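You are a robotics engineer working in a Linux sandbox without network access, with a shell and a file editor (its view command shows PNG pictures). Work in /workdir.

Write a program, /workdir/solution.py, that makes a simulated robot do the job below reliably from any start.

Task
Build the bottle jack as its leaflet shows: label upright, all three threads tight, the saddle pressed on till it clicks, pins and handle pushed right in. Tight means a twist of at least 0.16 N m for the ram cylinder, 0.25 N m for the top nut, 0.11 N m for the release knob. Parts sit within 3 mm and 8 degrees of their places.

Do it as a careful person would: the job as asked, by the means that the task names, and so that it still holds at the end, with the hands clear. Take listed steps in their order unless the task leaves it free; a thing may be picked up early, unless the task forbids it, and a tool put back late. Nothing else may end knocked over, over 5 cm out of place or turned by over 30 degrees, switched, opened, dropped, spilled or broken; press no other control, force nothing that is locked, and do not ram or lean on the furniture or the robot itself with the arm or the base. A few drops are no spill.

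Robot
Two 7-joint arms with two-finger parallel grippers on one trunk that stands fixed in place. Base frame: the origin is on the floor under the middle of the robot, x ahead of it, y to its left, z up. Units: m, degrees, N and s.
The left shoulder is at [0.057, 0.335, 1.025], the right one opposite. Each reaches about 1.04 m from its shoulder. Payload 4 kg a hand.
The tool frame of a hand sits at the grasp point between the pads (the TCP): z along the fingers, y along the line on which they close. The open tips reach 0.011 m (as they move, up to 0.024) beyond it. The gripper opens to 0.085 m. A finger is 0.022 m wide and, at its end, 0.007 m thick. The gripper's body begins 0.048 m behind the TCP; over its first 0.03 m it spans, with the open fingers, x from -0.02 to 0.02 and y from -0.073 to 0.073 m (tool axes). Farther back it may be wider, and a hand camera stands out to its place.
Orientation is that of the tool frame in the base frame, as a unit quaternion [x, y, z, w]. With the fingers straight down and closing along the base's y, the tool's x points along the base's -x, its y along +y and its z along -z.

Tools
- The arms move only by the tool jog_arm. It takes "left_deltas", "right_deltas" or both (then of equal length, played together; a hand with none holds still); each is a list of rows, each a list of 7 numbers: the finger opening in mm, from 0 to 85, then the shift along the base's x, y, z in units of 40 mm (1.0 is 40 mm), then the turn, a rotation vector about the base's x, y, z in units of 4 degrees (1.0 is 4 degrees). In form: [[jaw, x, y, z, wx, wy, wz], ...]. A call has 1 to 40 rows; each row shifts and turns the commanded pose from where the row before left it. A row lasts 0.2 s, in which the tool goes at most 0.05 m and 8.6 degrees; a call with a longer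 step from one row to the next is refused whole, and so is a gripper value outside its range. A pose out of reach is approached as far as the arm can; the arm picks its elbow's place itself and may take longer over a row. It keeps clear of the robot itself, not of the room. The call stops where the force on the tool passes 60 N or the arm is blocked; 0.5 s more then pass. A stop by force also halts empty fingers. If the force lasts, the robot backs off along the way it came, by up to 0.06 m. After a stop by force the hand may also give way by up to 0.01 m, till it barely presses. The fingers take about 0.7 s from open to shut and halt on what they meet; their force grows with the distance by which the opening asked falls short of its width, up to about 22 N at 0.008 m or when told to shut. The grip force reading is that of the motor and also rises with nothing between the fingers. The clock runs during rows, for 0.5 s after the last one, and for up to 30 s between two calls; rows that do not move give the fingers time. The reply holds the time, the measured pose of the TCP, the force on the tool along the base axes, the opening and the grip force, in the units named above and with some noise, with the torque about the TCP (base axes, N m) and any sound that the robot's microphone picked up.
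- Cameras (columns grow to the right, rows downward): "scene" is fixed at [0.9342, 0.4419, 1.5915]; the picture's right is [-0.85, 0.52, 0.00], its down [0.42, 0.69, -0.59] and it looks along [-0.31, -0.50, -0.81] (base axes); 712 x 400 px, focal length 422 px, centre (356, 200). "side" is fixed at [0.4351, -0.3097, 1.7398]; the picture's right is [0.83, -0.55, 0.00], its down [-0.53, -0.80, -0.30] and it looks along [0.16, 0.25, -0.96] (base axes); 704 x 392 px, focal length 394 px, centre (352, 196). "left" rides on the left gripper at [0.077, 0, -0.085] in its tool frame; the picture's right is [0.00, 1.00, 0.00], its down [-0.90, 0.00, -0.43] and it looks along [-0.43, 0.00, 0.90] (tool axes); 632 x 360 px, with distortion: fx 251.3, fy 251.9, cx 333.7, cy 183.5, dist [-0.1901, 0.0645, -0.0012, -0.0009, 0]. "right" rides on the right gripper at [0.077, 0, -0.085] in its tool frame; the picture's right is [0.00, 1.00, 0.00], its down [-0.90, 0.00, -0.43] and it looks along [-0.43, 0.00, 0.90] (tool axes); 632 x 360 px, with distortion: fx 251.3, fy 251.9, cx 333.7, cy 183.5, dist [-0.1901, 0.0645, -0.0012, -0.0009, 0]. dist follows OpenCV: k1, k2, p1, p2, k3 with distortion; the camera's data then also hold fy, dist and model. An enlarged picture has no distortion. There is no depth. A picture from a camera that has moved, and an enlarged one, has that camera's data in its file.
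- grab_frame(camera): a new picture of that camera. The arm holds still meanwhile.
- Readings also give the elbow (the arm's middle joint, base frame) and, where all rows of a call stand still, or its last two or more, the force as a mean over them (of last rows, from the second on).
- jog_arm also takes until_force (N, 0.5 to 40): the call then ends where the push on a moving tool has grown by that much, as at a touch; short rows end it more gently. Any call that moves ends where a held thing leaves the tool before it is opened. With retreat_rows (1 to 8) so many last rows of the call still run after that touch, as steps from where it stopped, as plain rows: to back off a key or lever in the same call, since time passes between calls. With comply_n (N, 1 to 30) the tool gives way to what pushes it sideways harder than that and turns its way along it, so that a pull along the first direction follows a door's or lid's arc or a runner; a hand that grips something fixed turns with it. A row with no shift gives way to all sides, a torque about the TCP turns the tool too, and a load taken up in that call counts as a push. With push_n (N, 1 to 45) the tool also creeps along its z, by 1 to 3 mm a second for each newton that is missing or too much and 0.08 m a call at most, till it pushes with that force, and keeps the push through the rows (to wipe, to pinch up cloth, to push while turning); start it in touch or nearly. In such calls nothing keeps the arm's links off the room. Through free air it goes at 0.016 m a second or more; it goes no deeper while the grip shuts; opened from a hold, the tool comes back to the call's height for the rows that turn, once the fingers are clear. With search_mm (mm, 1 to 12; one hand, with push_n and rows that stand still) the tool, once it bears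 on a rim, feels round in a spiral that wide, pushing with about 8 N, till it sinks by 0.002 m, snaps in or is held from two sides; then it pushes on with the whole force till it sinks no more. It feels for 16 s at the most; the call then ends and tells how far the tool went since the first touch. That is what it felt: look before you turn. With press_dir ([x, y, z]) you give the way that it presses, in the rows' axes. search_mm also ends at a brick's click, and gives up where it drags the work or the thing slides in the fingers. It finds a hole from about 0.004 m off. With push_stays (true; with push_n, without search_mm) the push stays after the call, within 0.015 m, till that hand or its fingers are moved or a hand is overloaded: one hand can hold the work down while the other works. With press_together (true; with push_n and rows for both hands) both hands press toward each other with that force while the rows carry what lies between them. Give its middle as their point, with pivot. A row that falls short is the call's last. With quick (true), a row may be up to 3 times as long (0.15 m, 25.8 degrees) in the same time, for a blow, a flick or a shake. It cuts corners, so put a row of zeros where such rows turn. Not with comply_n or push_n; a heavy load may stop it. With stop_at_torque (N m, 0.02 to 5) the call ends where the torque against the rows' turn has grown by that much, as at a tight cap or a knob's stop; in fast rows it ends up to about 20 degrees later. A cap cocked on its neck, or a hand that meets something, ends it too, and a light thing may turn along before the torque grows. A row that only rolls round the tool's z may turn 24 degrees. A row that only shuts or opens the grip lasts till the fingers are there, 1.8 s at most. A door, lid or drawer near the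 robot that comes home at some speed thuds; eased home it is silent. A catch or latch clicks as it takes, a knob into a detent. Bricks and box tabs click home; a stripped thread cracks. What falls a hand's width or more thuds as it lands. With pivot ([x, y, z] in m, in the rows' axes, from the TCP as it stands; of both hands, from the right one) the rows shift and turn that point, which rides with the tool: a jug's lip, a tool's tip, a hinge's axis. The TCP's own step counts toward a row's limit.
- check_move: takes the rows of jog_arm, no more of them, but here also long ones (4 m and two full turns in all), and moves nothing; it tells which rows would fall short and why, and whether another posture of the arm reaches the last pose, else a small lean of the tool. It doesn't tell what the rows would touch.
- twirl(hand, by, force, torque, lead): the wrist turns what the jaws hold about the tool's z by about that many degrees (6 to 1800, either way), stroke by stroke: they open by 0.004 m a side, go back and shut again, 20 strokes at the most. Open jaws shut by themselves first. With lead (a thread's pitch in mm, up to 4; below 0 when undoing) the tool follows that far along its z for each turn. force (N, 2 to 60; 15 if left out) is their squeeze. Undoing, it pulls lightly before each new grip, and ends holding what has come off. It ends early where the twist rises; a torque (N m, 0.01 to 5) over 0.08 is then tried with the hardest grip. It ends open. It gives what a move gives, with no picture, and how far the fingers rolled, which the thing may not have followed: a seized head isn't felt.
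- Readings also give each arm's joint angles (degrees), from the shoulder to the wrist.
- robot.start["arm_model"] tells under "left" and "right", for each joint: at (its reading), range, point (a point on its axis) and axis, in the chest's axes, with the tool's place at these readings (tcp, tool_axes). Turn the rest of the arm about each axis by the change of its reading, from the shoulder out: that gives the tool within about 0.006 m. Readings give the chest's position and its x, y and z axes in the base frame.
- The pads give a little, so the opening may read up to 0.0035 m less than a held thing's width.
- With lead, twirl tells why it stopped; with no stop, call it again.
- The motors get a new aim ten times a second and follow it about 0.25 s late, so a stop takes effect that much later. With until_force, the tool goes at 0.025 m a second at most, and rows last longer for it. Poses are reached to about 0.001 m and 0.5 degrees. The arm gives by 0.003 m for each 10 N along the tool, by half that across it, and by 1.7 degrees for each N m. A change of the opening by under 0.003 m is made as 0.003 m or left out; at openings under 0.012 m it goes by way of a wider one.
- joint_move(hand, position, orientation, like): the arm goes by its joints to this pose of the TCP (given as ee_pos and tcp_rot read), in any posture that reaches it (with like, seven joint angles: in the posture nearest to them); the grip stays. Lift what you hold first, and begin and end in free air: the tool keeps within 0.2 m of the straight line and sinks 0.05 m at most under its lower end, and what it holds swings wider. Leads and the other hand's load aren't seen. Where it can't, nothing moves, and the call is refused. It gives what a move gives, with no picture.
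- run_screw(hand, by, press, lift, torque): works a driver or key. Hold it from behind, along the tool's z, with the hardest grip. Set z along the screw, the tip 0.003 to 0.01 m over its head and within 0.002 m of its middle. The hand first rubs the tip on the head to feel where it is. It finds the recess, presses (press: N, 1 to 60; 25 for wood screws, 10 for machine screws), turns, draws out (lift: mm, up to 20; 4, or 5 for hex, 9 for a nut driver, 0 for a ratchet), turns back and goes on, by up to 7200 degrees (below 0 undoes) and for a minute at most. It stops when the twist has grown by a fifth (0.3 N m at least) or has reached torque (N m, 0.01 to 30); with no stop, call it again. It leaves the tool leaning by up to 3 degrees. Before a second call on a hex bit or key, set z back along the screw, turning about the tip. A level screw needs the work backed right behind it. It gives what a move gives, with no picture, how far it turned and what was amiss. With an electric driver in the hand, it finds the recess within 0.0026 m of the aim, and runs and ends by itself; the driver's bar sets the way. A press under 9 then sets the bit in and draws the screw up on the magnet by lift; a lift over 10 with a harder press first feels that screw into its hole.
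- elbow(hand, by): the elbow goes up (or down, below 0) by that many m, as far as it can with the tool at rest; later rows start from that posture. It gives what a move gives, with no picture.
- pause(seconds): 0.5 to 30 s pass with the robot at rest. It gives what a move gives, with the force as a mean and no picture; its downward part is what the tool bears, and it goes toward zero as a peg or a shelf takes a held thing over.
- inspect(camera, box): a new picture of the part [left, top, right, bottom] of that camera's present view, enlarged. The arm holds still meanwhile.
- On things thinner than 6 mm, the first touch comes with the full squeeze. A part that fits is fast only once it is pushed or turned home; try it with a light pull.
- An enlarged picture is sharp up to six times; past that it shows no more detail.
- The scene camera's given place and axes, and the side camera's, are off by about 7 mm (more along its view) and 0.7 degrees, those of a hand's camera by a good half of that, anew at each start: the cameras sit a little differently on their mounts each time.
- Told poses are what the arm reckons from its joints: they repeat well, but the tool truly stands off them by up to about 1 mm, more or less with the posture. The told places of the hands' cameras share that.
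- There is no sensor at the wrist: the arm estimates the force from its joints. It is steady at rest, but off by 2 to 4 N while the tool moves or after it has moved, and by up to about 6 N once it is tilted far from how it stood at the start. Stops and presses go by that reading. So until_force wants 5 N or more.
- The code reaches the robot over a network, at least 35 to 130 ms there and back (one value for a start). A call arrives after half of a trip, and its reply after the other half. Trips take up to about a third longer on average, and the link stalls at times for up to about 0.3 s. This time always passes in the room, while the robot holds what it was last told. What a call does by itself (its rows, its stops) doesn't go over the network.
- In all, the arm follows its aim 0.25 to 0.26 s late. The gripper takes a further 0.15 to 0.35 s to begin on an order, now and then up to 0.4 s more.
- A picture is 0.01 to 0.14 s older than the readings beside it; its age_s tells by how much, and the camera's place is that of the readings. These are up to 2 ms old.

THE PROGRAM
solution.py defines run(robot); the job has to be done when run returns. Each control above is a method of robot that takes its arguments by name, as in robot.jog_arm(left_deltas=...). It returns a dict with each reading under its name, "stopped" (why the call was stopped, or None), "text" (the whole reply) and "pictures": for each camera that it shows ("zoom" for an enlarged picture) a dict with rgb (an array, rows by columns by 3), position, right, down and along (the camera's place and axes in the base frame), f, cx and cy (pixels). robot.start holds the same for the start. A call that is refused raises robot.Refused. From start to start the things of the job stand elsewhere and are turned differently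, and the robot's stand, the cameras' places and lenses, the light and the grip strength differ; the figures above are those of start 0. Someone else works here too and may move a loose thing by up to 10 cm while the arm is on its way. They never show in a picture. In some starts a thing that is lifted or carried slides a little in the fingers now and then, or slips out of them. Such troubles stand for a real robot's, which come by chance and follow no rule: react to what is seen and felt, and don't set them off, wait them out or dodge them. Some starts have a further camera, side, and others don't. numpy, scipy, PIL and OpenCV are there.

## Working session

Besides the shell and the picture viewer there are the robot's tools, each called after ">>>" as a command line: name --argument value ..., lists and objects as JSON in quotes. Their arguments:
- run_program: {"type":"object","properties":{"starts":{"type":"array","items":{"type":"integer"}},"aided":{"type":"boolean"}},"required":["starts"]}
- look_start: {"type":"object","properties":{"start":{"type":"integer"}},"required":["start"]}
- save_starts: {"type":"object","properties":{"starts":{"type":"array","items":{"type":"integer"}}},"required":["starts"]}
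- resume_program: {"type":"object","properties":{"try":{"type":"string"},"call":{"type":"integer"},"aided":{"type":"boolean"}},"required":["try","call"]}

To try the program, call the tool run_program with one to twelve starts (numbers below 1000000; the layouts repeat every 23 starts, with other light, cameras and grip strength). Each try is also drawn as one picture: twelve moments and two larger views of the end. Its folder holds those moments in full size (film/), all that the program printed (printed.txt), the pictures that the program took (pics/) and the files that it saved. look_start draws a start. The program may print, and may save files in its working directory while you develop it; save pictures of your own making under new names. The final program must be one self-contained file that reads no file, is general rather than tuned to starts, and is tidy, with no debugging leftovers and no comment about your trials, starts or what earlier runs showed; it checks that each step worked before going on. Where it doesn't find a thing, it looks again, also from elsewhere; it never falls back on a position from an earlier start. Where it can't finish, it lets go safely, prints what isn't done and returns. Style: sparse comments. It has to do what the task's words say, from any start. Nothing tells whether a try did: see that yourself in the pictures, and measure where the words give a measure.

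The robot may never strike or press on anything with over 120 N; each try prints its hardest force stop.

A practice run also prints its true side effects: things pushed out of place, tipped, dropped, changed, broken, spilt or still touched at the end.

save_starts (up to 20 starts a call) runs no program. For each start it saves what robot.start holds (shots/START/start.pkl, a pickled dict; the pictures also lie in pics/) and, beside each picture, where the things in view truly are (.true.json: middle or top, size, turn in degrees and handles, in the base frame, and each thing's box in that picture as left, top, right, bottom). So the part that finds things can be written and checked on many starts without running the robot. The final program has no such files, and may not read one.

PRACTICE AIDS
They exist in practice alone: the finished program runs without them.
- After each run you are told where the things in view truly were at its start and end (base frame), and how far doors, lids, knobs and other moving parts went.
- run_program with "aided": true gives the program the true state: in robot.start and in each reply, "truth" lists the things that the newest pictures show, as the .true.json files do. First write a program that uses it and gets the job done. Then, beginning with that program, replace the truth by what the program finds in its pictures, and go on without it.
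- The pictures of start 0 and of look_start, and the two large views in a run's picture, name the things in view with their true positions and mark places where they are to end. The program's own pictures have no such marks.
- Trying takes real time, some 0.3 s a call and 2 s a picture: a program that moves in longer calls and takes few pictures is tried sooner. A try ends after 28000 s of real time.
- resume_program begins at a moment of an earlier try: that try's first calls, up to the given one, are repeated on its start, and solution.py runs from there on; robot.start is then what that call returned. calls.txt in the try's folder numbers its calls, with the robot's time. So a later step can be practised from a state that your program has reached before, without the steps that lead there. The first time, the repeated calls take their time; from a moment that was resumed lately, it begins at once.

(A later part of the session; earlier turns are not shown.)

```bash
cd /workdir && cat src/20_vision.py src/30_arm.py
```

```text
# ---------------------------------------------------------------- pictures

GREY, RED, YELLOW, BLUE = range(4)


def direction(normals):
    return np.round(np.arctan2(normals[:, 1], normals[:, 0]) * 12 / np.pi).astype(int) % 12


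def camera_pose(picture):
    return frame(picture["position"], picture["down"], picture["along"])


class View:
    """An undistorted picture with its camera's pose and the solids that stand in its way."""

    def __init__(self, picture, T, screens=(), white=None):
        self.rgb, self.white = picture["rgb"], white
        self.f, self.centre = picture["f"], np.array([picture["cx"], picture["cy"]]) - 0.5
        self.T, self.screens = T, list(screens)
        self.size = np.array(self.rgb.shape[1::-1])
        self.blank = np.zeros(self.rgb.shape[:2], bool)
        self.levels, self.stacks = {}, {}

    @property
    def eye(self):
        return self.T[:3, 3]

    def project(self, points):
        c = (points - self.eye) @ self.T[:3, :3]
        depth = np.maximum(c[..., 2], 0.01)
        return c[..., :2] / depth[..., None] * self.f + self.centre, depth

    def inside(self, uv, border=3):
        column, row = np.clip(uv, 0, self.size - 1).astype(int).T
        return ((uv > border) & (uv < self.size - 1 - border)).all(-1) & ~self.blank[row, column]

    def colours(self, points):
        uv = self.project(points)[0].astype(np.float32).reshape(len(points), -1, 2)
        rgb = cv2.remap(self.rgb, uv, None, cv2.INTER_LINEAR, borderMode=cv2.BORDER_REPLICATE)
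        return rgb.reshape(points.shape).astype(float)

    def tints(self, points):
        r, g, b = ((self.colours(points) + 10) / self.white).T
        return np.select([r > 1.6 * g, r > 1.45 * b, b > 1.35 * r], [RED, YELLOW, BLUE], GREY)

    def neutral(self):
        pixels = self.rgb[::4, ::4][~self.blank[::4, ::4]] + 10.0
        order = np.argsort(pixels[:, 0] / pixels[:, 2])
        return np.median(pixels[order[len(order) // 10:len(order) // 3]], axis=0)

    def slopes(self, level):
        """Slopes of log brightness in each colour at half size per level, in units of the picture's grain."""
        if level not in self.levels:
            image = self.rgb.astype(np.float32)
            for _ in range(level):
                image = cv2.pyrDown(image)
            image = np.log(cv2.GaussianBlur(image, (0, 0), 0.6 if level else 1.0) + 30)
            gx, gy = (cv2.Sobel(image, cv2.CV_32F, k, 1 - k, scale=0.125) for k in (1, 0))
            grain = max(np.percentile(np.sqrt((gx * gx + gy * gy).sum(2)), 35), 0.003)
            self.levels[level] = gx / grain, gy / grain
        return self.levels[level]

    def outlines(self, level):
        """For each of twelve directions, how much an edge stands out near each pixel."""
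        if level not in self.stacks:
            gx, gy = self.slopes(level)
            xx, xy, yy = (gx * gx).sum(2), (gx * gy).sum(2), (gy * gy).sum(2)
            layers = []
            for a in np.radians(np.arange(0, 180, 15)):
                across = np.maximum(xx * np.cos(a) ** 2 + xy * np.sin(2 * a) + yy * np.sin(a) ** 2, 0)
                clean = np.maximum(np.sqrt(across) - 1.5 * np.sqrt(np.maximum(xx + yy - across, 0)), 0) ** 2
                near = cv2.dilate((clean / (clean + 9)).astype(np.float32), np.ones((3, 3)))
                layers.append(np.pad(near - 0.7 * cv2.GaussianBlur(near, (0, 0), 6), 1))
            self.stacks[level] = np.array(layers)
        return self.stacks[level]

    def claim(self, shape, T, others):
        """Takes the edges of a known thing out of the search for the others."""
        uv, normal, _, _, inside = self.lay(T, shape.seen(T, self.eye, others))
        stack = self.outlines(1)
        layers, (columns, rows) = direction(normal[inside]), np.round(uv[inside] / 2).astype(int).T + 1
        for k, i, j in product((-1, 0, 1), range(-2, 3), range(-2, 3)):
            stack[(layers + k) % 12, rows + i, columns + j] = 0

    def lay(self, T, edges):
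        """Where the edges fall in the picture: points, normals, depths and weights, and which fall inside."""
        at = apply(T, edges.at)
        uv, depth = self.project(at)
        tangent = self.project(at + edges.along @ T[:3, :3].T * 1e-4)[0] - uv
        foreshortening = np.minimum(np.linalg.norm(tangent, axis=1) * depth / self.f / 1e-4, 1)
        normal = unit(tangent)[:, ::-1] * (1, -1)
        return uv, normal, depth, edges.weight * foreshortening, self.inside(uv) & (depth > 0.02)

    def search(self, uv, normal, spread):
        """The offset along each normal to the edge that the picture shows near it, and how sure that is."""
        level = int(np.clip(np.log2(max(spread, 1) / 1.8), 0, 3))
        scale = 2 ** level
        spread = max(spread / scale, 1.1)
        steps = np.arange(-int(2.5 * spread) - 2, int(2.5 * spread) + 3)
        line = uv[:, None] / scale + normal[:, None] * steps[:, None]
        tangent = (normal[:, ::-1] * (1, -1))[:, None]
        gx, gy = (sum(cv2.remap(g, (line + k * tangent).astype(np.float32), None, cv2.INTER_LINEAR)
                      for k in (-1.5, 0, 1.5)) / 3 for g in self.slopes(level))
        nx, ny = normal[:, None, None, 0], normal[:, None, None, 1]
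        across = np.linalg.norm(gx * nx + gy * ny, axis=2)
        lengthwise = np.linalg.norm(gy * nx - gx * ny, axis=2)[:, 1:-1]
        a, b, c = across[:, :-2], across[:, 1:-1], across[:, 2:]
        offset = steps[1:-1] + np.clip(0.5 * (c - a) / np.maximum(2 * b - a - c, 1e-6), -0.5, 0.5)
        clean = np.maximum(b - 1.5 * lengthwise, 0) * (b >= a) * (b > c)
        strength = clean ** 2 / (clean ** 2 + 9)
        near = strength * np.exp(-0.5 * (offset / spread) ** 2)
        pull = near * np.sqrt(clean)
        return scale * (pull * offset).sum(1) / (pull.sum(1) + 1e-9), near.max(1)


Fit = namedtuple("Fit", "T score length")
COARSE = (4, 2.5, 1.5, 0.8, 0.45, 0.3)
FINE = (1.5, 0.8, 0.45, 0.3)


def match(view, T, edges, spread):
    """For each edge sample: how a small motion of the shape shifts it, how far off it is, its weight and sureness."""
    uv, normal, depth, weight, inside = view.lay(T, edges)
    if inside.sum() < 4:
        return np.zeros((0, 6)), np.zeros(0), np.zeros(0), np.zeros(0)
    uv, normal, depth, weight, at = (a[inside] for a in (uv, normal, depth, weight, edges.at))
    offset, sure = view.search(uv, normal, spread * view.f / np.median(depth))
    pull = np.c_[normal, -(normal * (uv - view.centre)).sum(1) / view.f] @ view.T[:3, :3].T @ T[:3, :3]
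    return np.c_[pull, np.cross(at, pull)], offset * depth / view.f, weight, sure


def solve(measure, T, give, spreads):
    """Moves T, held to its start by give, till the matches that measure(T, spread) lists agree."""
    start, spring = T, give @ adjoint(T)
    stiffness = spring.T @ spring
    for spread in np.repeat(spreads, 3) * MM:
        J, off, weight, sure = map(np.concatenate, zip(*measure(T, spread)))
        w = weight * sure / (6 * MM * spread ** 2)
        H = J.T @ (J * w[:, None]) + stiffness
        T = T @ from_twist(np.linalg.solve(H, J.T @ (w * off) - stiffness @ twist_of(inv(start) @ T)))
    overall, floor = weight @ sure / (weight.sum() + 5 * MM), np.eye(3) * (0.02 * weight.sum() + MM)
    found, expected = (J[:, :3].T @ (J[:, :3] * w[:, None]) for w in (weight * sure, weight))
    weakest = np.linalg.eigvals(np.linalg.solve(expected + floor, found + overall * floor)).real.min()
    return Fit(T, float(overall + weakest) / 2, float(weight.sum()))


def fit(shape, T, views, give, others=(), spreads=COARSE):
    shown = {}

    def measure(T, spread):
        if spread not in shown:
            shown[spread] = [shape.seen(T, v.eye, [*v.screens, *others], 600) for v in views]
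        return [match(v, T, edges, spread) for v, edges in zip(views, shown[spread])]
    return solve(measure, T, give, spreads)


def mosaic(views, low, high, level, pixel=0.8 * MM):
    """Joins pictures taken from one spot into one that looks straight down on the area from low to high."""
    eye = views[0].eye
    grid = np.stack(np.meshgrid(np.arange(high[1], low[1], -pixel), np.arange(high[0], low[0], -pixel)), -1)
    points = np.dstack([grid[..., ::-1], np.full(grid.shape[:2], level)]).astype(np.float32)
    total, weights = np.zeros(points.shape, np.float32), np.zeros(points.shape[:2], np.float32)
    for view in views:
        uv = view.project(points)[0].astype(np.float32)
        weight = np.clip(np.minimum(uv, view.size - 1 - uv).min(2), 0, 40) ** 2 * view.f ** 2
        total += cv2.remap(view.rgb, uv, None, cv2.INTER_LINEAR) * weight[..., None]
        weights += weight
    picture = {"rgb": (total / np.maximum(weights, 1e-9)[..., None]).astype(np.uint8), "f": (eye[2] - level) / pixel,
               "cx": (high[1] - eye[1]) / pixel + 0.5, "cy": (high[0] - eye[0]) / pixel + 0.5}
    view = View(picture, frame(eye, -X, -Z), views[0].screens)
    view.blank = cv2.dilate((weights == 0).astype(np.uint8), np.ones((7, 7))) > 0
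    return view


def vote(shape, T, view, xs, ys, level):
    """How well the edges of a mosaic bear out the shape at T, shifted by each of xs and each of ys."""
    edges = shape.seen(T, view.eye, count=72)
    uv, normal, depth, weight, _ = view.lay(T, edges)
    stack, scale = view.outlines(level), 2 ** level
    rows, columns = (np.clip(np.round((uv[:, [k]] - np.outer(view.f / depth, steps)) / scale) + 1, 0, size - 1).astype(int)
                     for k, steps, size in zip((1, 0), (xs, ys), stack.shape[1:]))
    index = ((direction(normal)[:, None] * stack.shape[1] + rows) * stack.shape[2])[:, :, None] + columns[:, None]
    return np.tensordot(weight / (weight.sum() + 1e-9), stack.take(index), 1)


def hunt(shape, rests, views, low, high, count=8):
    """The likeliest poses of the shape between low and high; each rest is a pose and how far to turn it."""
    level = 2 if shape.radius > 0.1 else 1
    step, found, best = 1.2 * MM * 2 ** level, [], []
    cells = np.ceil((np.array(high) - low) / (0.35 if level == 2 else 0.19)).astype(int)
    xs, ys = (np.array_split(np.arange(a, b, step), n) for a, b, n in zip(low, high, cells))
    for rest, span in rests:
        width = np.linalg.norm(apply(rest, shape.hull)[:, :2], axis=1).max()
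        for yaw in np.linspace(0, span, int(np.radians(span) * width / (2 * step)) + 1, endpoint=False):
            for x, y in product(xs, ys):
                T = shift(x.mean(), y.mean()) @ turn(Z, yaw) @ rest
                votes = sum(vote(shape, T, view, x - x.mean(), y - y.mean(), level) for view in views)
                for _ in range(2):
                    i, j = np.unravel_index(votes.argmax(), votes.shape)
                    found.append((votes[i, j], shift(x[i] - x.mean(), y[j] - y.mean()) @ T))
                    votes[max(i - 5, 0):i + 6, max(j - 5, 0):j + 6] = -1
    for _, T in sorted(found, key=lambda f: -f[0])[:600]:
        if len(best) < count and all(norm(apply(T - B, shape.centre)) > 12 * MM or apart(T, B)[1] > 20 for B in best):
            best.append(T)
    return best


# ---------------------------------------------------------------- the arms

PARKS = {"left": (0.32, 0.48, 1.14), "right": (0.32, -0.35, 1.14)}


class Trouble(Exception):
    """A step went wrong in a way that calls for a fresh look and another try."""


def upright(point, heading):
    """The pose with the fingers straight down and the camera looking along heading."""
    return frame(point, np.cross(Z, heading), -Z)


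def zyz(R, sign):
    return np.c_[np.arctan2(sign * R[:, 1, 2], sign * R[:, 0, 2]), sign * np.arccos(np.clip(R[:, 2, 2], -1, 1)),
                 np.arctan2(sign * R[:, 2, 1], -sign * R[:, 2, 0])]


class Linkage:
    """The kinematics of one arm, for many postures at once."""
    SWIVELS = np.radians([0, -15, 15, -35, 35, -60, 60])
    NEAREST, FARTHEST = 0.27, 0.729

    def __init__(self, model, chest):
        self.zero, self.range = np.array(model["at"]), np.array(model["range"])
        self.points, self.axes = apply(chest, model["point"]), unit(model["axis"]) @ chest[:3, :3].T
        self.tool = chest @ frame(model["tcp"], *model["tool_axes"][1:])
        (tool,), (points,), (axes,) = self.forward(np.zeros(7))
        self.signs, self.upright = np.sign(axes @ (Y + Z)), tool[:3, :3]
        self.shoulder = np.r_[points[0, :2], points[1, 2]]
        self.upper, self.lower, self.hand = np.diff([*points[1::2, 2], tool[2, 3]])

    def forward(self, q):
        """The tool's poses, and the points and directions of the joints' axes."""
        angles = np.radians(np.atleast_2d(q) - self.zero)
        T, points, axes = np.tile(EYE, (len(angles), 1, 1)), [], []
        for point, axis, a in zip(self.points, self.axes, angles.T):
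            points.append(T[:, :3, :3] @ point + T[:, :3, 3])
            axes.append(T[:, :3, :3] @ axis)
            step = np.tile(EYE, (len(angles), 1, 1))
            step[:, :3, :3] = Rotation.from_rotvec(np.outer(a, axis)).as_matrix()
            step[:, :3, 3] = point - step[:, :3, :3] @ point
            T = T @ step
        return T @ self.tool, np.stack(points, 1), np.stack(axes, 1)

    def wrist(self, T):
        return T[..., :3, 3] - self.hand * T[..., :3, 2] - self.shoulder

    def reach(self, T):
        return np.linalg.norm(self.wrist(T), axis=-1)

    def ideal(self, T, swivel, flip):
        """The closed solution for an arm whose axes meet in the shoulder and in the wrist."""
        n = unit(self.wrist(T))
        d = np.clip(self.reach(T), 0.15, self.upper + self.lower - 1e-4)
        up = unit(Z - n * n[:, 2:])
        out = np.cos(swivel)[:, None] * up + np.sin(swivel)[:, None] * np.cross(n, up)
        lift = np.arccos((self.upper ** 2 + d ** 2 - self.lower ** 2) / (2 * self.upper * d))[:, None]
        bend = np.arccos((d ** 2 - self.upper ** 2 - self.lower ** 2) / (2 * self.upper * self.lower))
        x, z = np.sin(lift) * n - np.cos(lift) * out, np.cos(lift) * n + np.sin(lift) * out
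        upper = np.stack([x, np.cross(z, x), z], 2)
        lower = upper @ Rotation.from_rotvec(np.outer(bend, Y)).as_matrix()
        hand = lower.transpose(0, 2, 1) @ T[:, :3, :3] @ self.upright.T
        lean = np.where((z[:, :2] * n[:, :2]).sum(1) < 0, -1, 1)
        return np.degrees(np.c_[zyz(upper, lean), bend, zyz(hand, flip)]) * self.signs

    def postures(self, poses):
        """The ways to take the tool through these poses with one kind of posture, and the strain of each."""
        swivel, flip = (a.ravel() for a in np.meshgrid(self.SWIVELS, (1, -1)))
        wanted = np.tile(poses, (len(swivel), 1, 1))
        aim = wanted.copy()
        for _ in range(3):
            q = self.ideal(aim, np.repeat(swivel, len(poses)), np.repeat(flip, len(poses)))
            miss = wanted[:, :3, 3] - self.forward(q)[0][:, :3, 3]
            aim[:, :3, 3] += miss
        q = q.reshape(len(swivel), len(poses), 7)
        room = np.minimum(q - self.range[:, 0], self.range[:, 1] - q).min((1, 2))
        smooth = np.abs(np.diff(q, axis=1)).max((1, 2), initial=0) < 45
        ok = (np.abs(miss).reshape(len(q), -1).max(1) < 3 * MM) & (room > 8) & smooth & (np.abs(q[..., 4]).max(1) < 115)
        straight = np.maximum(20 - np.abs(q[:, :, 3::2]), 0).max((1, 2))
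        strain = np.abs(q[..., 2]).max(1) / 60 + np.maximum(25 - room, 0) / 12 + straight / 10
        return q[ok], strain[ok]

    def bones(self, points):
        ends = points[:, [1, 3, 5, 6]]
        return np.concatenate([np.linspace(ends[:, k], ends[:, k + 1], 7, axis=1) for k in range(3)], 1)

    def raised(self, q, by):
        for _ in range(4):
            (tool,), (points,), (axes,) = self.forward(q)
            J = np.r_[np.cross(axes, pos(tool) - points).T, 0.15 * axes.T]
            q = q + np.degrees(J.T @ np.linalg.solve(J @ J.T + 0.004 * np.eye(6), np.r_[by / 4, 0, 0, 0]))
        return np.clip(q, self.range[:, 0] + 5, self.range[:, 1] - 5)


class Arm:
    """One arm with its gripper and camera. The opening is in mm; aim is the pose last commanded."""

    def __init__(self, robot, name):
        start = robot.start
        self.robot, self.name, self.side = robot, name, 1 if name == "left" else -1
        self.linkage = Linkage(start["arm_model"][name], frame(start["chest position"], *start["chest axes"][1:]))
        self.lens, self.mount = start["pictures"][name], MOUNT
        self.load, self.held, self.hold, self.white = None, EYE, None, None
        self.engaged = False
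        self.read(start)
        self.aim, self.jaw = self.T, min(self.opening, 85)
        self.park = upright(PARKS[name], X - 0.6 * self.side * Y)
        postures, strain = self.linkage.postures([self.park])
        self.home, self.partner = postures[strain.argmin(), 0], None

    def read(self, reply):
        self.T = shift(reply[f"{self.name}_ee_pos"])
        self.T[:3, :3] = Rotation.from_quat(reply[f"{self.name}_tcp_rot"]).as_matrix()
        self.q = np.array(reply[f"{self.name}_joint angles"])
        self.opening, self.squeeze = reply[f"{self.name}_opening"] / MM, reply[f"{self.name}_grip_force"]
        self.force = np.array(reply[f"{self.name}_contact_force"])
        self.stop, self.text = reply["stopped"] or "", reply["text"]

    def order(self, control, aim, **arguments):
        try:
            self.read(getattr(self.robot, control)(**arguments))
        except self.robot.Refused as refusal:
            raise Trouble(f"{control} was refused: {refusal}") from None
        self.aim = self.T if self.stop or aim is None else aim
        if self.load and ("left the tool" in self.stop or self.opening < 3):
            self.lose()

    def lose(self):
        part, self.load = self.load, None
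        raise Trouble(f"the {part.name} is no longer in the fingers")

    def jog(self, rows, aim, **options):
        rows = [[float(self.jaw), *map(float, row)] for row in rows]
        self.order("jog_arm", aim, **{f"{self.name}_deltas": rows}, **options)

    def grip(self, opening):
        self.jaw = min(opening, 85)
        self.jog([np.zeros(6)], self.aim)

    def glide(self, legs, touch=10):
        """Goes straight through the poses, each at its own mm a row, and tells whether nothing stopped it."""
        rows, last = [], self.aim
        for T, step in legs:
            way, swing = pos(T) - pos(last), np.degrees(rotvec(T[:3, :3] @ last[:3, :3].T))
            count = int(np.ceil(max(norm(way) / (step * MM), norm(swing) / 5, 0.1)))
            rows += [(np.r_[way / 0.04, swing / 4] / count, blend(last, T, (k + 1) / count)) for k in range(count)]
            last = T
        for k in range(0, len(rows), 40):
            steps, poses = zip(*rows[k:k + 40])
            self.jog(steps, poses[-1], **({"until_force": touch} if touch else {}))
            if self.stop:
                return False
        return True

    def move(self, T, step=10, touch=None):
        return self.glide([(T, step)], touch)

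    def swing(self, q, T=None):
        """Goes to the posture q by the joints, in pieces short enough to keep to that line."""
        stops = np.linspace(self.q, q, int(np.abs(q - self.q).max() / 45) + 2)[1:]
        poses = list(self.linkage.forward(stops)[0])
        for like, pose in zip(stops, poses if T is None else poses[:-1] + [T]):
            self.order("joint_move", pose, hand=self.name, position=pos(pose).tolist(),
                       orientation=Rotation.from_matrix(pose[:3, :3]).as_quat().tolist(), like=like.tolist())
            if self.stop:
                raise Trouble(f"the {self.name} arm {self.stop}")

    def rolled(self):
        found = re.search(r"rolled\D*?(\d+)", self.text)
        return max(int(found[1]), 30) if found else 100

    def fingers(self):
        pads, body = gripper(int(round(self.opening)))
        return [s.moved(self.T) for s in pads + body[:-3]]

    def bulk(self, q):
        (tool,), (points,), _ = self.linkage.forward(q)
        ends = [points[1], points[3], points[5], apply(tool, Z * 0.02)]
        return [tube(0, radius, -20, norm(b - a) / MM + 20, frame(a, unit(b - a)[[1, 2, 0]] * (1, -1, 2), b - a))
                for a, b, radius in zip(ends, ends[1:], (60, 55, 110))]

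    def pixels(self, points):
        c = apply(inv(self.T @ self.mount), points)
        xy = np.clip(c[:, :2] / np.maximum(c[:, 2:], 0.01), -2, 2)
        r2, (k1, k2) = (xy ** 2).sum(1, keepdims=True), self.lens["dist"][:2]
        return xy * (1 + k1 * r2 + k2 * r2 ** 2) * self.lens["f"] + (self.lens["cx"], self.lens["cy"])

    def shoot(self, points, border=8):
        """An enlarged picture that holds these points, as far as the camera sees them."""
        size = np.array(self.lens["rgb"].shape[1::-1])
        uv = np.clip(self.pixels(points), 0, size)
        half = size / 2 * np.clip(((np.ptp(uv, axis=0) + 2 * border) / size).max(), 1 / 6, 1)
        middle = np.clip((uv.min(0) + uv.max(0)) / 2, half, size - half)
        box = [int(round(v)) for v in (*(middle - half), *(middle + half))]
        picture = self.robot.inspect(camera=self.name, box=box)["pictures"]["zoom"]
        self.T = frame(pos(self.T), *(camera_pose(picture) @ inv(MOUNT))[:3, 1:3].T)
        return View(picture, self.T @ self.mount, self.fingers(), self.white)

    def overlook(self, low, high):
        """A picture of the table between low and high, joined from enlarged ones."""
        xs, ys = (np.linspace(a, b, 4) for a, b in zip(low, high))
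        patches = [np.array(list(product(xs[i:i + 2], ys[j:j + 2], [TABLE]))) for i, j in product(range(3), repeat=2)]
        view = mosaic([self.shoot(patch) for patch in patches], low, high, TABLE)
        self.white = view.white = view.neutral()
        return view

    def calibrate(self):
        """Finds how the camera truly sits on the hand from the pads in its pictures."""
        to_camera, shots = inv(MOUNT), []
        for opening in (85, 45, 12):
            self.grip(opening)
            edges = pad_faces(self.opening)
            view = self.shoot(apply(self.T, edges.at), 22)
            view.T = EYE
            edges = Edges(apply(to_camera, edges.at), edges.along @ MOUNT[:3, :3], edges.weight)
            shots.append((view, edges, [apply(to_camera, p) for p in pad_patches(self.opening)]))
        ticks = np.arange(-12, 12.1, 0.8) * MM
        shifts = np.stack(np.meshgrid(ticks, ticks, ticks[::2] * 1.4), -1).reshape(-1, 3)
        contrast = sum(sign * np.log(view.colours(shifts[:, None] + patch).mean(2) + 30).mean(1)
                       for view, _, patches in shots for sign, patch in zip((1, -1), patches))
        found = solve(lambda T, spread: [match(view, T, edges, spread) for view, edges, _ in shots],
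                      shift(shifts[contrast.argmax()]), slack(EYE, 4, 0.35), (0.8, 0.5, 0.3, 0.2, 0.15))
        self.mount = MOUNT @ inv(found.T)
        return found.score > 0.4
```

```bash
cd /workdir && cat src/40_parts.py src/45_bench.py
```

```text
# ---------------------------------------------------------------- the parts, their places and the ways to hold them

TABLE = 0.74
ROUND = range(0, 360, 15)
TILTS = range(-165, 181, 15)
Hold = namedtuple("Hold", "T width gap spot cost")


def pinches(width, length, F, spins=(0,), offsets=(0,), bites=(3, 6, 10), sides=(-5, 0, 5), tilts=TILTS, gap=12, toll=0):
    """Ways to pinch a strip along F's z axis; the fingertips go past the aim by bite, tilted about the closing axis."""
    tip, found = tip_reach(width), []
    strip = np.outer(np.linspace(-0.5, 0.5, 61) * length * MM, Z)
    for spin, offset, bite, side, tilt in product(spins, offsets, bites, sides, tilts):
        T = mm(z=offset) @ turn(Z, spin) @ turn(Y, 180 - tilt) @ mm(side, 0, bite - tip)
        x, _, z = apply(inv(T), strip).T / MM
        on = (abs(x) < 9) & (z < tip - 1) & (z > tip - 36)
        if on.mean() * length > 3.5:
            found.append(Hold(F @ T, width, gap, apply(F, strip[on].mean(0)), toll + 5 / (on.mean() * length) + abs(side) / 20))
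    return found


def ring_pinches(width):
    return [hold for bite, toll in ((9, -1), (7, -0.4), (5, 0.8))
            for hold in pinches(width, 4, mm(z=2), bites=(bite,), sides=(-4, 0, 4), tilts=range(-30, 31, 10), toll=toll)]


def pokes(top, tilts):
    """Ways to set the shut fingertips, or their front edge, on the trailing end of a part."""
    return [Hold(mm(z=top) @ turn(Y, 180 - tilt) @ mm(-11 * np.sign(tilt), 0, -tip_reach(0)), 0, 0, Z * top * MM, 0)
            for tilt in tilts]


def twists(width, tips, gap=10):
    return [Hold(mm(z=tips + tip_reach(width)) @ turn(Y, 180), width, gap, Z * tips * MM, 0)]


def suits(shape, hold):
    """Whether the part keeps out of the fingers' way and off the rest of the hand."""
    points = apply(inv(hold.T), shape.hull)
    x, y, z = points.T / MM
    beside = abs(y) - hold.width / 2
    in_way = (abs(x) < 12) & (beside > 0.9) & (beside < hold.gap / 2 + 7.5) & (z < tip_reach(hold.width))
    at_palm = (abs(x) < 32) & (z < -46)
    return not (in_way | at_palm).any() and clearance(points, gripper(round(hold.width))[1], 2 * MM).min() > 0.6 * MM


class Grips:
    """A set of holds, each of which may be taken at any of these spins about the part's z axis."""

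    def __init__(self, holds, spins=ROUND):
        self.holds = holds
        self.tools = np.array([turn(Z, a) for a in spins])[:, None] @ np.array([hold.T for hold in holds])
        self.spots = np.array([apply(turn(Z, a), [hold.spot for hold in holds]) for a in spins])
        self.costs = np.array([hold.cost for hold in holds])
        self.corners = np.array([hand_corners(round(hold.width)) for hold in holds])


class Thing:
    """Something on the bench. Its rests are the ways that it can lie, each with the span of yaws that look different."""

    def __init__(self, name, shape, rests, tints=(GREY,), seat=None):
        self.name, self.shape, self.tints, self.seat = name, shape, tints, seat
        self.rests = [(self.grounded(R), span) for R, span in rests]
        self.T, self.fitted, self.misses = None, False, []

    def grounded(self, R):
        x, y, _ = apply(R, self.shape.centre)
        return shift(-x, -y, -apply(R, self.shape.hull)[:, 2].min()) @ R

    @property
    def centre(self):
        return apply(self.T, self.shape.centre)

    @property
    def solids(self):
        return [] if self.T is None else self.shape.placed(self.T)


class Part(Thing):
    """A part of the jack. It goes down its z axis to goal, a pose on the base, and meets the part named into
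    entry mm before that. It is let go at one of shorts mm before it and comes to rest drop mm before it."""

    def __init__(self, name, shape, rests, holds, goal, entry, shorts=(0,), into="base", spins=ROUND, clear=0,
                 drop=0, play=1.2, middle=None, overhang=25, soft=False, **known):
        super().__init__(name, shape, rests, **known)
        self.holds, self.spins, self.goal, self.into, self.soft = holds, spins, goal, into, soft
        self.entry, self.clear, self.shorts, self.overhang = entry, max(entry, clear), shorts, overhang
        self.drop, self.play = drop, play
        self.middle = shape.centre if middle is None else np.array(middle) * MM
        self.either_end = shape is CYLINDER

    @cached_property
    def grips(self):
        return Grips([hold for hold in self.holds() if suits(self.shape, hold)], self.spins)

    def reversed(self):
        return self.T @ turn(Y, 180, self.shape.centre)


def tipped(*degrees):
    return [(turn(Y, d), 360 if d % 180 else 0) for d in degrees]


def pin(name, seat, y):
    return Part(name, PIN, tipped(84.5, 180), lambda: pinches(16, 9, mm(z=35), offsets=(0, 3, 6), bites=(4, 6, 9), gap=9),
                mm(20.5, y, 85) @ turn(Y, -90), 30, (7, 12), drop=12, middle=(0, 0, 24), tints=(YELLOW, GREY),
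                seat=("pump board", mm(-63, seat, 34.6) @ turn(Y, -90)))


def catalogue():
    """The boards, the base and the parts in the order of the leaflet."""
    flat, wood = [(EYE, 360)], (YELLOW, RED)
    lever_rests = flat + [(R, 360) for R in (turn(Y, 90), turn(Y, -90), turn(Y, 180), turn(X, 90), turn(X, -90))]
    return [
        Thing("seal board", SEAL_BOARD, flat, wood),
        Thing("pump board", PUMP_BOARD, flat, wood),
        Thing("base", BASE, flat, (RED,)),
        Part("release knob", KNOB, tipped(0, 62, 90, 180), lambda: pinches(25, 10, mm(z=21.5)),
             mm(-43, -44, 17.5), 10.5, (3,), drop=3, middle=(0, 0, 20), seat=("pump board", mm(98, 4, 6.5))),
        Part("O-ring", O_RING, tipped(0), lambda: ring_pinches(55.2),
             mm(z=19.8), 20, (19.7,), soft=True, tints=None, seat=("seal board", mm(-91, -45, 27))),
        Part("ram cylinder", CYLINDER, tipped(90, 0),
             lambda: pinches(31.8, 112, mm(z=59), offsets=(0, 12, 24, 48), bites=(6, 10, 18), sides=(0,)),
             mm(z=16), 14, (4.5,), drop=4.5, overhang=18, seat=("seal board", mm(91, -46, 6))),
        Part("oil tank", TANK, tipped(0, 90, 180),
             lambda: pinches(55.6, 98, mm(z=50), ROUND, (0, 25, 42), (10,), (0,), range(-135, 136, 15), gap=16),
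             mm(z=23), 8, spins=(0,), clear=111, tints=(RED, YELLOW), seat=("seal board", mm(88, 42, 18))),
        Part("ram", RAM, tipped(0, 90, 180),
             lambda: pinches(24, 146, mm(z=74.5), offsets=(0, 15, 52, 62), bites=(5, 10), sides=(0,)),
             mm(z=16), 118, (0, 45), "ram cylinder", overhang=15, tints=(GREY, YELLOW), seat=("seal board", mm(8, 52, 6))),
        Part("top nut", NUT, [(EYE, 60), (turn(Y, 180), 0), *tipped(90)],
             lambda: pinches(44, 13, mm(z=19.5)) + pinches(56.4, 10, mm(z=6), (0, 15, 30, 45), toll=0.4),
             mm(z=123), 42, (4,), "ram", range(0, 360, 60), drop=4, seat=("seal board", mm(2, -40, 18))),
        Part("wiper ring", WIPER, tipped(0), lambda: ring_pinches(32.7),
             mm(z=144.9), 20, (12.5,), "ram", soft=True, tints=None, seat=("seal board", mm(-79, 52, 27))),
        Part("saddle", SADDLE, tipped(0, 40, 90, 180), lambda: pinches(36, 9, mm(z=15), bites=(1.5, 3, 6)),
             mm(z=155), 10, (1,), "ram", drop=1, middle=(0, 0, 14), seat=("pump board", mm(99, 66, 8))),
        Part("plunger", PLUNGER, [(EYE, 180), (turn(Y, 180), 180), (turn(Y, 90), 360), (turn(X, 87), 360)],
             lambda: pinches(12, 22, mm(z=68), (90,), (0, 4)) + pinches(20, 20, mm(z=67.5), (0,), (0, 4), toll=0.5),
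             mm(0, -84, 16), 40, (0, 22), spins=(0, 180), middle=(0, 0, 46), seat=("pump board", mm(38, 65, 6))),
        Part("lever", LEVER, lever_rests,
             lambda: pinches(19, 56, mm(0, -15, 14) @ ALONG_Y, (90, 270), (-19, -9, 4, 18), (4, 8), (0,))
             + pinches(25, 56, mm(0, -15, 12.5) @ ALONG_Y, (0, 180), (-19, -9, 4, 18), (4,), (0,), toll=0.5),
             mm(0, -54, 74), 22, spins=(0,), play=0.7, middle=(0, -27, 14), seat=("pump board", mm(-24.5, 32, 18) @ mm(0, 33))),
        pin("post pin", 62, -54),
        pin("plunger pin", 4, -84),
        Part("handle", HANDLE, tipped(88.7),
             lambda: pinches(15, 118, mm(z=60), offsets=(5, 20, 35, 45), bites=(5, 8), sides=(0,), tilts=range(-135, 136, 15)),
             mm(0, -97.3, 88) @ turn(X, 90), 38.2, into="lever", overhang=35, tints=(RED, GREY),
             seat=("pump board", mm(-95, -64.5, 37.5) @ ALONG_X))]


def room(base):
    """What stands round the work: the leaflet on its easel, the walls and the things at the far end of the bench."""
    return [block(0, 150, -310, 115, -20, 300, base @ mm(205) @ turn(Y, 22)), block(-260, 430, 380, 480, -10, 28, base),
            block(-260, 430, 480, 700, -10, 300, base), block(430, 600, -700, 700, -700, 1500, base),
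            block(-700, 600, -700, -544, -700, 1500, base)]


# ---------------------------------------------------------------- finding things

LOW, HIGH = (0.3, -0.58), (0.96, 0.48)
SURE, LIKELY = 0.55, 0.42


def lying(thing, T):
    return slack(shift(apply(T, thing.shape.centre)), (4, 4, 0.25), (0.3, 0.3, 5))


def nearest_fit(thing, starts, view, give, others):
    """The best fit from several starts; the first of them is preferred."""
    fits = [fit(thing.shape, starts[0], [view], give, others)]
    if fits[0].score < 0.7:
        fits += [fit(thing.shape, T, [view], give, others, FINE) for T in starts]
    return max(fits, key=lambda f: f.score + 0.02 * (f is fits[0]))


def label_pose(T, views, others):
    """The tank's pose with its label toward -x and upright, and whether an end of the label was in sight."""
    degrees, heights = np.arange(0, 360, 2), np.arange(23.5, 77)
    normals = circle(1, 0, len(degrees))
    points = apply(T, (28 * normals + heights[:, None, None] * Z) * MM).reshape(-1, 3)
    yellow = np.zeros(len(points))
    for view in views:
        facing = (unit(view.eye - points) * np.tile(normals @ T[:3, :3].T, (len(heights), 1))).sum(1) > 0.2
        shows = facing & view.inside(view.project(points)[0]) & ~hidden(points, view.eye, [*view.screens, *others])
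        r, g, b = ((view.colours(points) + 10) / view.white).T
        yellow += shows * ((g - b > 0.25 * r) * 1.0 - ((g < 0.65 * r) & (g - b < 0.15 * r)))
    windows = np.sign(yellow).reshape(len(heights), -1) @ (abs(wrap(degrees[:, None] - degrees)) < 63)
    votes = windows[6:-6].mean(0)
    likely = votes > votes.max() - 1.2
    middle = np.degrees(np.angle(np.exp(1j * np.radians(degrees[likely])).sum()))
    upright = (windows[-3:] - windows[:3]).mean(0)[votes.argmax()] > -15
    T = T @ turn(Z, middle + 180)
    return T if upright else T @ turn(X, 180, TANK.centre), likely.sum() < 6 and votes.max() > 6


class Bench:
    """What is known of the things on the bench. A thing's T is None while it is held or lost."""

    def __init__(self):
        self.things = {thing.name: thing for thing in catalogue()}
        self.fixtures = [thing for thing in self.things.values() if not isinstance(thing, Part)]
        self.parts = [thing for thing in self.things.values() if isinstance(thing, Part)]
        self.base, self.origin = self.things["base"], None

    def solids(self, *without):
        return [s for thing in self.things.values() if thing not in without for s in thing.solids]

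    def obstacles(self, *without):
        return self.solids(*without) + ([] if self.origin is None else room(self.origin))

    def level(self, point):
        """The height of the top that lies under this point."""
        slabs = [thing.solids[0] for thing in self.fixtures if thing.T is not None]
        return max([s.high[2] for s in slabs if (abs(s.local(point)) < s.size)[:2].all()], default=TABLE)

    def put(self, thing, T):
        if thing is self.base and thing.T is not None:
            for part in self.parts:
                if part.fitted:
                    part.T = T @ inv(thing.T) @ part.T
        thing.T = T

    def appraise(self, thing, T, views, spreads):
        """Fits the thing in each view by itself and scores the mean pose by its edges, its colour and past misses."""
        others = self.solids(thing)
        fits = [fit(thing.shape, T, [view], lying(thing, T), others, spreads) for view in views]
        weights = np.array([f.length for f in fits]) + 1e-9
        score = np.average([f.score for f in fits], weights=weights)
        trust = weights * np.array([f.score + 0.01 for f in fits]) ** 4
        T = blend(fits[0].T, fits[-1].T, trust[-1] / trust.sum())
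        if thing.tints:
            shares = []
            for f, view in zip(fits, views):
                skin = apply(f.T, thing.shape.hull)
                shows = view.inside(view.project(skin)[0]) & ~hidden(skin, view.eye, thing.shape.placed(f.T) + view.screens + others)
                shares += list(np.isin(view.tints(skin[shows]), thing.tints)) if shows.any() else []
            score *= min(0.3 + np.mean(shares or [0]), 1)
        misses = sum(norm(miss - apply(T, thing.shape.centre)) < 10 * MM for miss in thing.misses)
        return Fit(T, score * 0.8 ** misses, weights.sum())

    def identify(self, thing, candidates, mosaics, arms, needed=LIKELY):
        """Takes the candidate that enlarged pictures bear out best, if one is good enough."""
        ranked = sorted((self.appraise(thing, T, mosaics, (3, 1.6, 0.9)) for T in candidates), key=lambda f: -f.score)
        best = None
        for rough in ranked[:4]:
            if rough.score < 0.25 or best and best.score > rough.score + 0.03:
                break
            views = mosaics if thing in self.fixtures else [arm.shoot(apply(rough.T, thing.shape.hull), 6) for arm in arms]
            found = rough if thing in self.fixtures else self.appraise(thing, rough.T, views, (2, 1, 0.6, 0.4))
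            if found.score > (best.score if best else needed):
                best, seen = found, views
        if best:
            self.put(thing, label_pose(best.T, seen, self.solids(thing))[0] if thing.shape is TANK else best.T)
            for view in mosaics:
                view.claim(thing.shape, self.appraise(thing, thing.T, [view], (2, 1)).T, self.solids(thing))
        return bool(best)

    def hunt_for(self, thing, rests, level, mosaics, arms, needed):
        rests = [(shift(z=level) @ T, span) for T, span in rests]
        others = self.solids(thing)
        candidates = [T for T in hunt(thing.shape, rests, mosaics, LOW, HIGH, 40)
                      if abs(self.level(apply(T, thing.shape.centre)) - level) < 3 * MM
                      and clearance(apply(T, thing.shape.hull), others, MM).min() > -5 * MM][:8]
        if thing in self.fixtures:
            candidates = [T @ turn(Z, a, thing.shape.centre) for T in candidates[:3] for a in (0, 180)]
        return self.identify(thing, candidates, mosaics, arms, needed)

    def survey(self, arms, due):
        """Looks over the table from where the hands are; due is the part that may have dropped into its place."""
        mosaics = [arm.overlook(LOW, HIGH) for arm in arms]
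        for thing in self.fixtures:
            if thing.T is None or not self.identify(thing, [thing.T], mosaics, arms, SURE):
                self.hunt_for(thing, thing.rests, TABLE, mosaics, arms, LIKELY)
        if self.base.T is None:
            return
        self.origin = self.base.T if self.origin is None else self.origin
        missing = []
        for part in self.parts:
            if part.fitted:
                for view in mosaics:
                    view.claim(part.shape, part.T, self.solids(part))
                continue
            board, seat = self.things[part.seat[0]].T, part.seat[1]
            places = ([] if part.T is None else [part.T]) + ([] if board is None else [board @ seat])
            if not self.identify(part, places, mosaics, arms):
                part.T = None
                missing.append(part)
        if due in missing and self.identify(due, [self.base.T @ due.goal @ mm(z=due.drop)], mosaics, arms, SURE):
            due.fitted = True
        missing.sort(key=lambda part: -part.shape.radius)
        for everywhere, part in product((False, True), missing):
            levels = (TABLE, TABLE + 17 * MM) if everywhere else (TABLE,)
            for level in levels:
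                if part.T is None:
                    self.hunt_for(part, part.rests[:None if everywhere else 1], level, mosaics, arms, LIKELY if everywhere else SURE)

    def spot(self, arm, thing):
        """Measures a lying thing from close by."""
        view = arm.shoot(apply(thing.T, thing.shape.hull), 14)
        starts = [mm(x, y) @ thing.T for x, y in product((0, -3, 3), repeat=2)]
        found = nearest_fit(thing, starts, view, lying(thing, thing.T), self.solids(thing))
        if found.score < LIKELY:
            thing.misses.append(thing.centre)
            thing.T = thing.T if thing in self.fixtures else None
            raise Trouble(f"the {thing.name} is not where it was seen")
        self.put(thing, found.T)

    def spot_base(self, arm, others=()):
        view = arm.shoot(apply(self.base.T, BASE.hull))
        starts = [mm(x, y) @ self.base.T for x, y in ((0, 0), (4, 0), (-4, 0), (0, 4), (0, -4))]
        found = nearest_fit(self.base, starts, view, lying(self.base, self.base.T), [*self.solids(self.base), *others])
        if found.score < LIKELY and found.length > 60 * MM:
            raise Trouble("the base is not where it was seen")
        if found.score > LIKELY:
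            self.put(self.base, found.T)

    def spot_load(self, arm, view):
        """Measures how the held part sits in the fingers, where it may have slid or swung."""
        part, T = arm.load, arm.T @ arm.held
        pinch = arm.T @ mm(z=tip_reach(arm.opening) - 7)
        others = self.solids()
        found = fit(part.shape, T, [view], slack(pinch, (0.8, 0.3, 0.4), (0.4, 0.8, 0.4)), others, FINE)
        if found.score < 0.8:
            starts = [mm(z=-down) @ turn(arm.T[:3, 1], swing, pos(pinch)) @ T for down in (0, 3, 6, 10) for swing in (0, -7, 7)]
            loose = nearest_fit(part, starts, view, slack(pinch, (5, 0.4, 5), (0.6, 8, 1)), others)
            found = loose if loose.score > found.score + 0.04 else found
        if found.score > LIKELY:
            arm.held = inv(arm.T) @ found.T
        return found.score > LIKELY

    def spot_place(self, arm):
        """Measures the held part and its place on the jack in one picture, and gives that place."""
        part = arm.load
        into, T = self.things[part.into], arm.T @ arm.held
        self.spot_base(arm, part.shape.placed(T))
        mouth = apply(self.base.T @ part.goal @ mm(z=part.entry), circle(0.03, 0, 8))
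        view = arm.shoot(np.r_[apply(T, part.shape.hull), mouth], 12)
        if not self.spot_load(arm, view):
            return None
        give = slack(shift(mouth.mean(0)), (1.2, 1.2, 0.3), (0.3, 0.3, 0.3 if into is self.base else 1))
        if into.shape is LEVER:
            give = slack(into.T, (0.7, 0.7, 1), (2, 1, 2))
        found = fit(into.shape, into.T, [view], give, self.solids(into) + part.shape.placed(arm.T @ arm.held), (2, *FINE))
        seen = found.T if found.score > LIKELY else into.T
        if into.shape is LEVER:
            return seen @ inv(into.goal) @ part.goal
        return shift(apply(seen @ inv(into.T), mouth.mean(0)) - mouth.mean(0)) @ self.base.T @ part.goal

    def height(self, part, arms, around):
        """How many mm short of its place a fitted part is, looked for at these heights; None if it is not there."""
        place = self.base.T @ part.goal
        place = frame(pos(place), part.T[:3, 1], place[:3, 2])
        views = [arm.shoot(apply(place @ mm(z=np.mean(around)), part.shape.hull), 14) for arm in arms]
        give = slack(place, (0.6, 0.6, 6), (1, 1, 15 if part.shape is NUT else 2))
        if part.shape is HANDLE:
            give = slack(place, (1, 1, 6), (5, 5, 1))
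        others = self.solids(part)
        found = max((fit(part.shape, place @ mm(z=z), views, give, others, (2.5, *FINE)) for z in around), key=lambda f: f.score)
        if found.score < LIKELY:
            return None
        part.T = found.T
        return (inv(place) @ found.T)[2, 3] / MM

    def free_spots(self, part, count=10):
        """Spots on the table, some way apart, with the most room round them."""
        grid = apply(self.origin, np.array(list(product(range(-215, 140, 20), range(-400, 330, 20), [12]))) * MM)
        space = clearance(grid, self.obstacles(part), 0.1)
        space = np.minimum(space, (grid - pos(self.origin)) @ self.origin[:3, 0] + 0.265)
        worth = space - 0.15 * np.hypot(grid[:, 0] - 0.5, grid[:, 1])
        spots = []
        for i in np.argsort(-worth):
            if len(spots) < count and space[i] > 0.035 and all(norm(grid[i, :2] - other) > 0.05 for other in spots):
                spots.append(grid[i, :2])
        return spots
```

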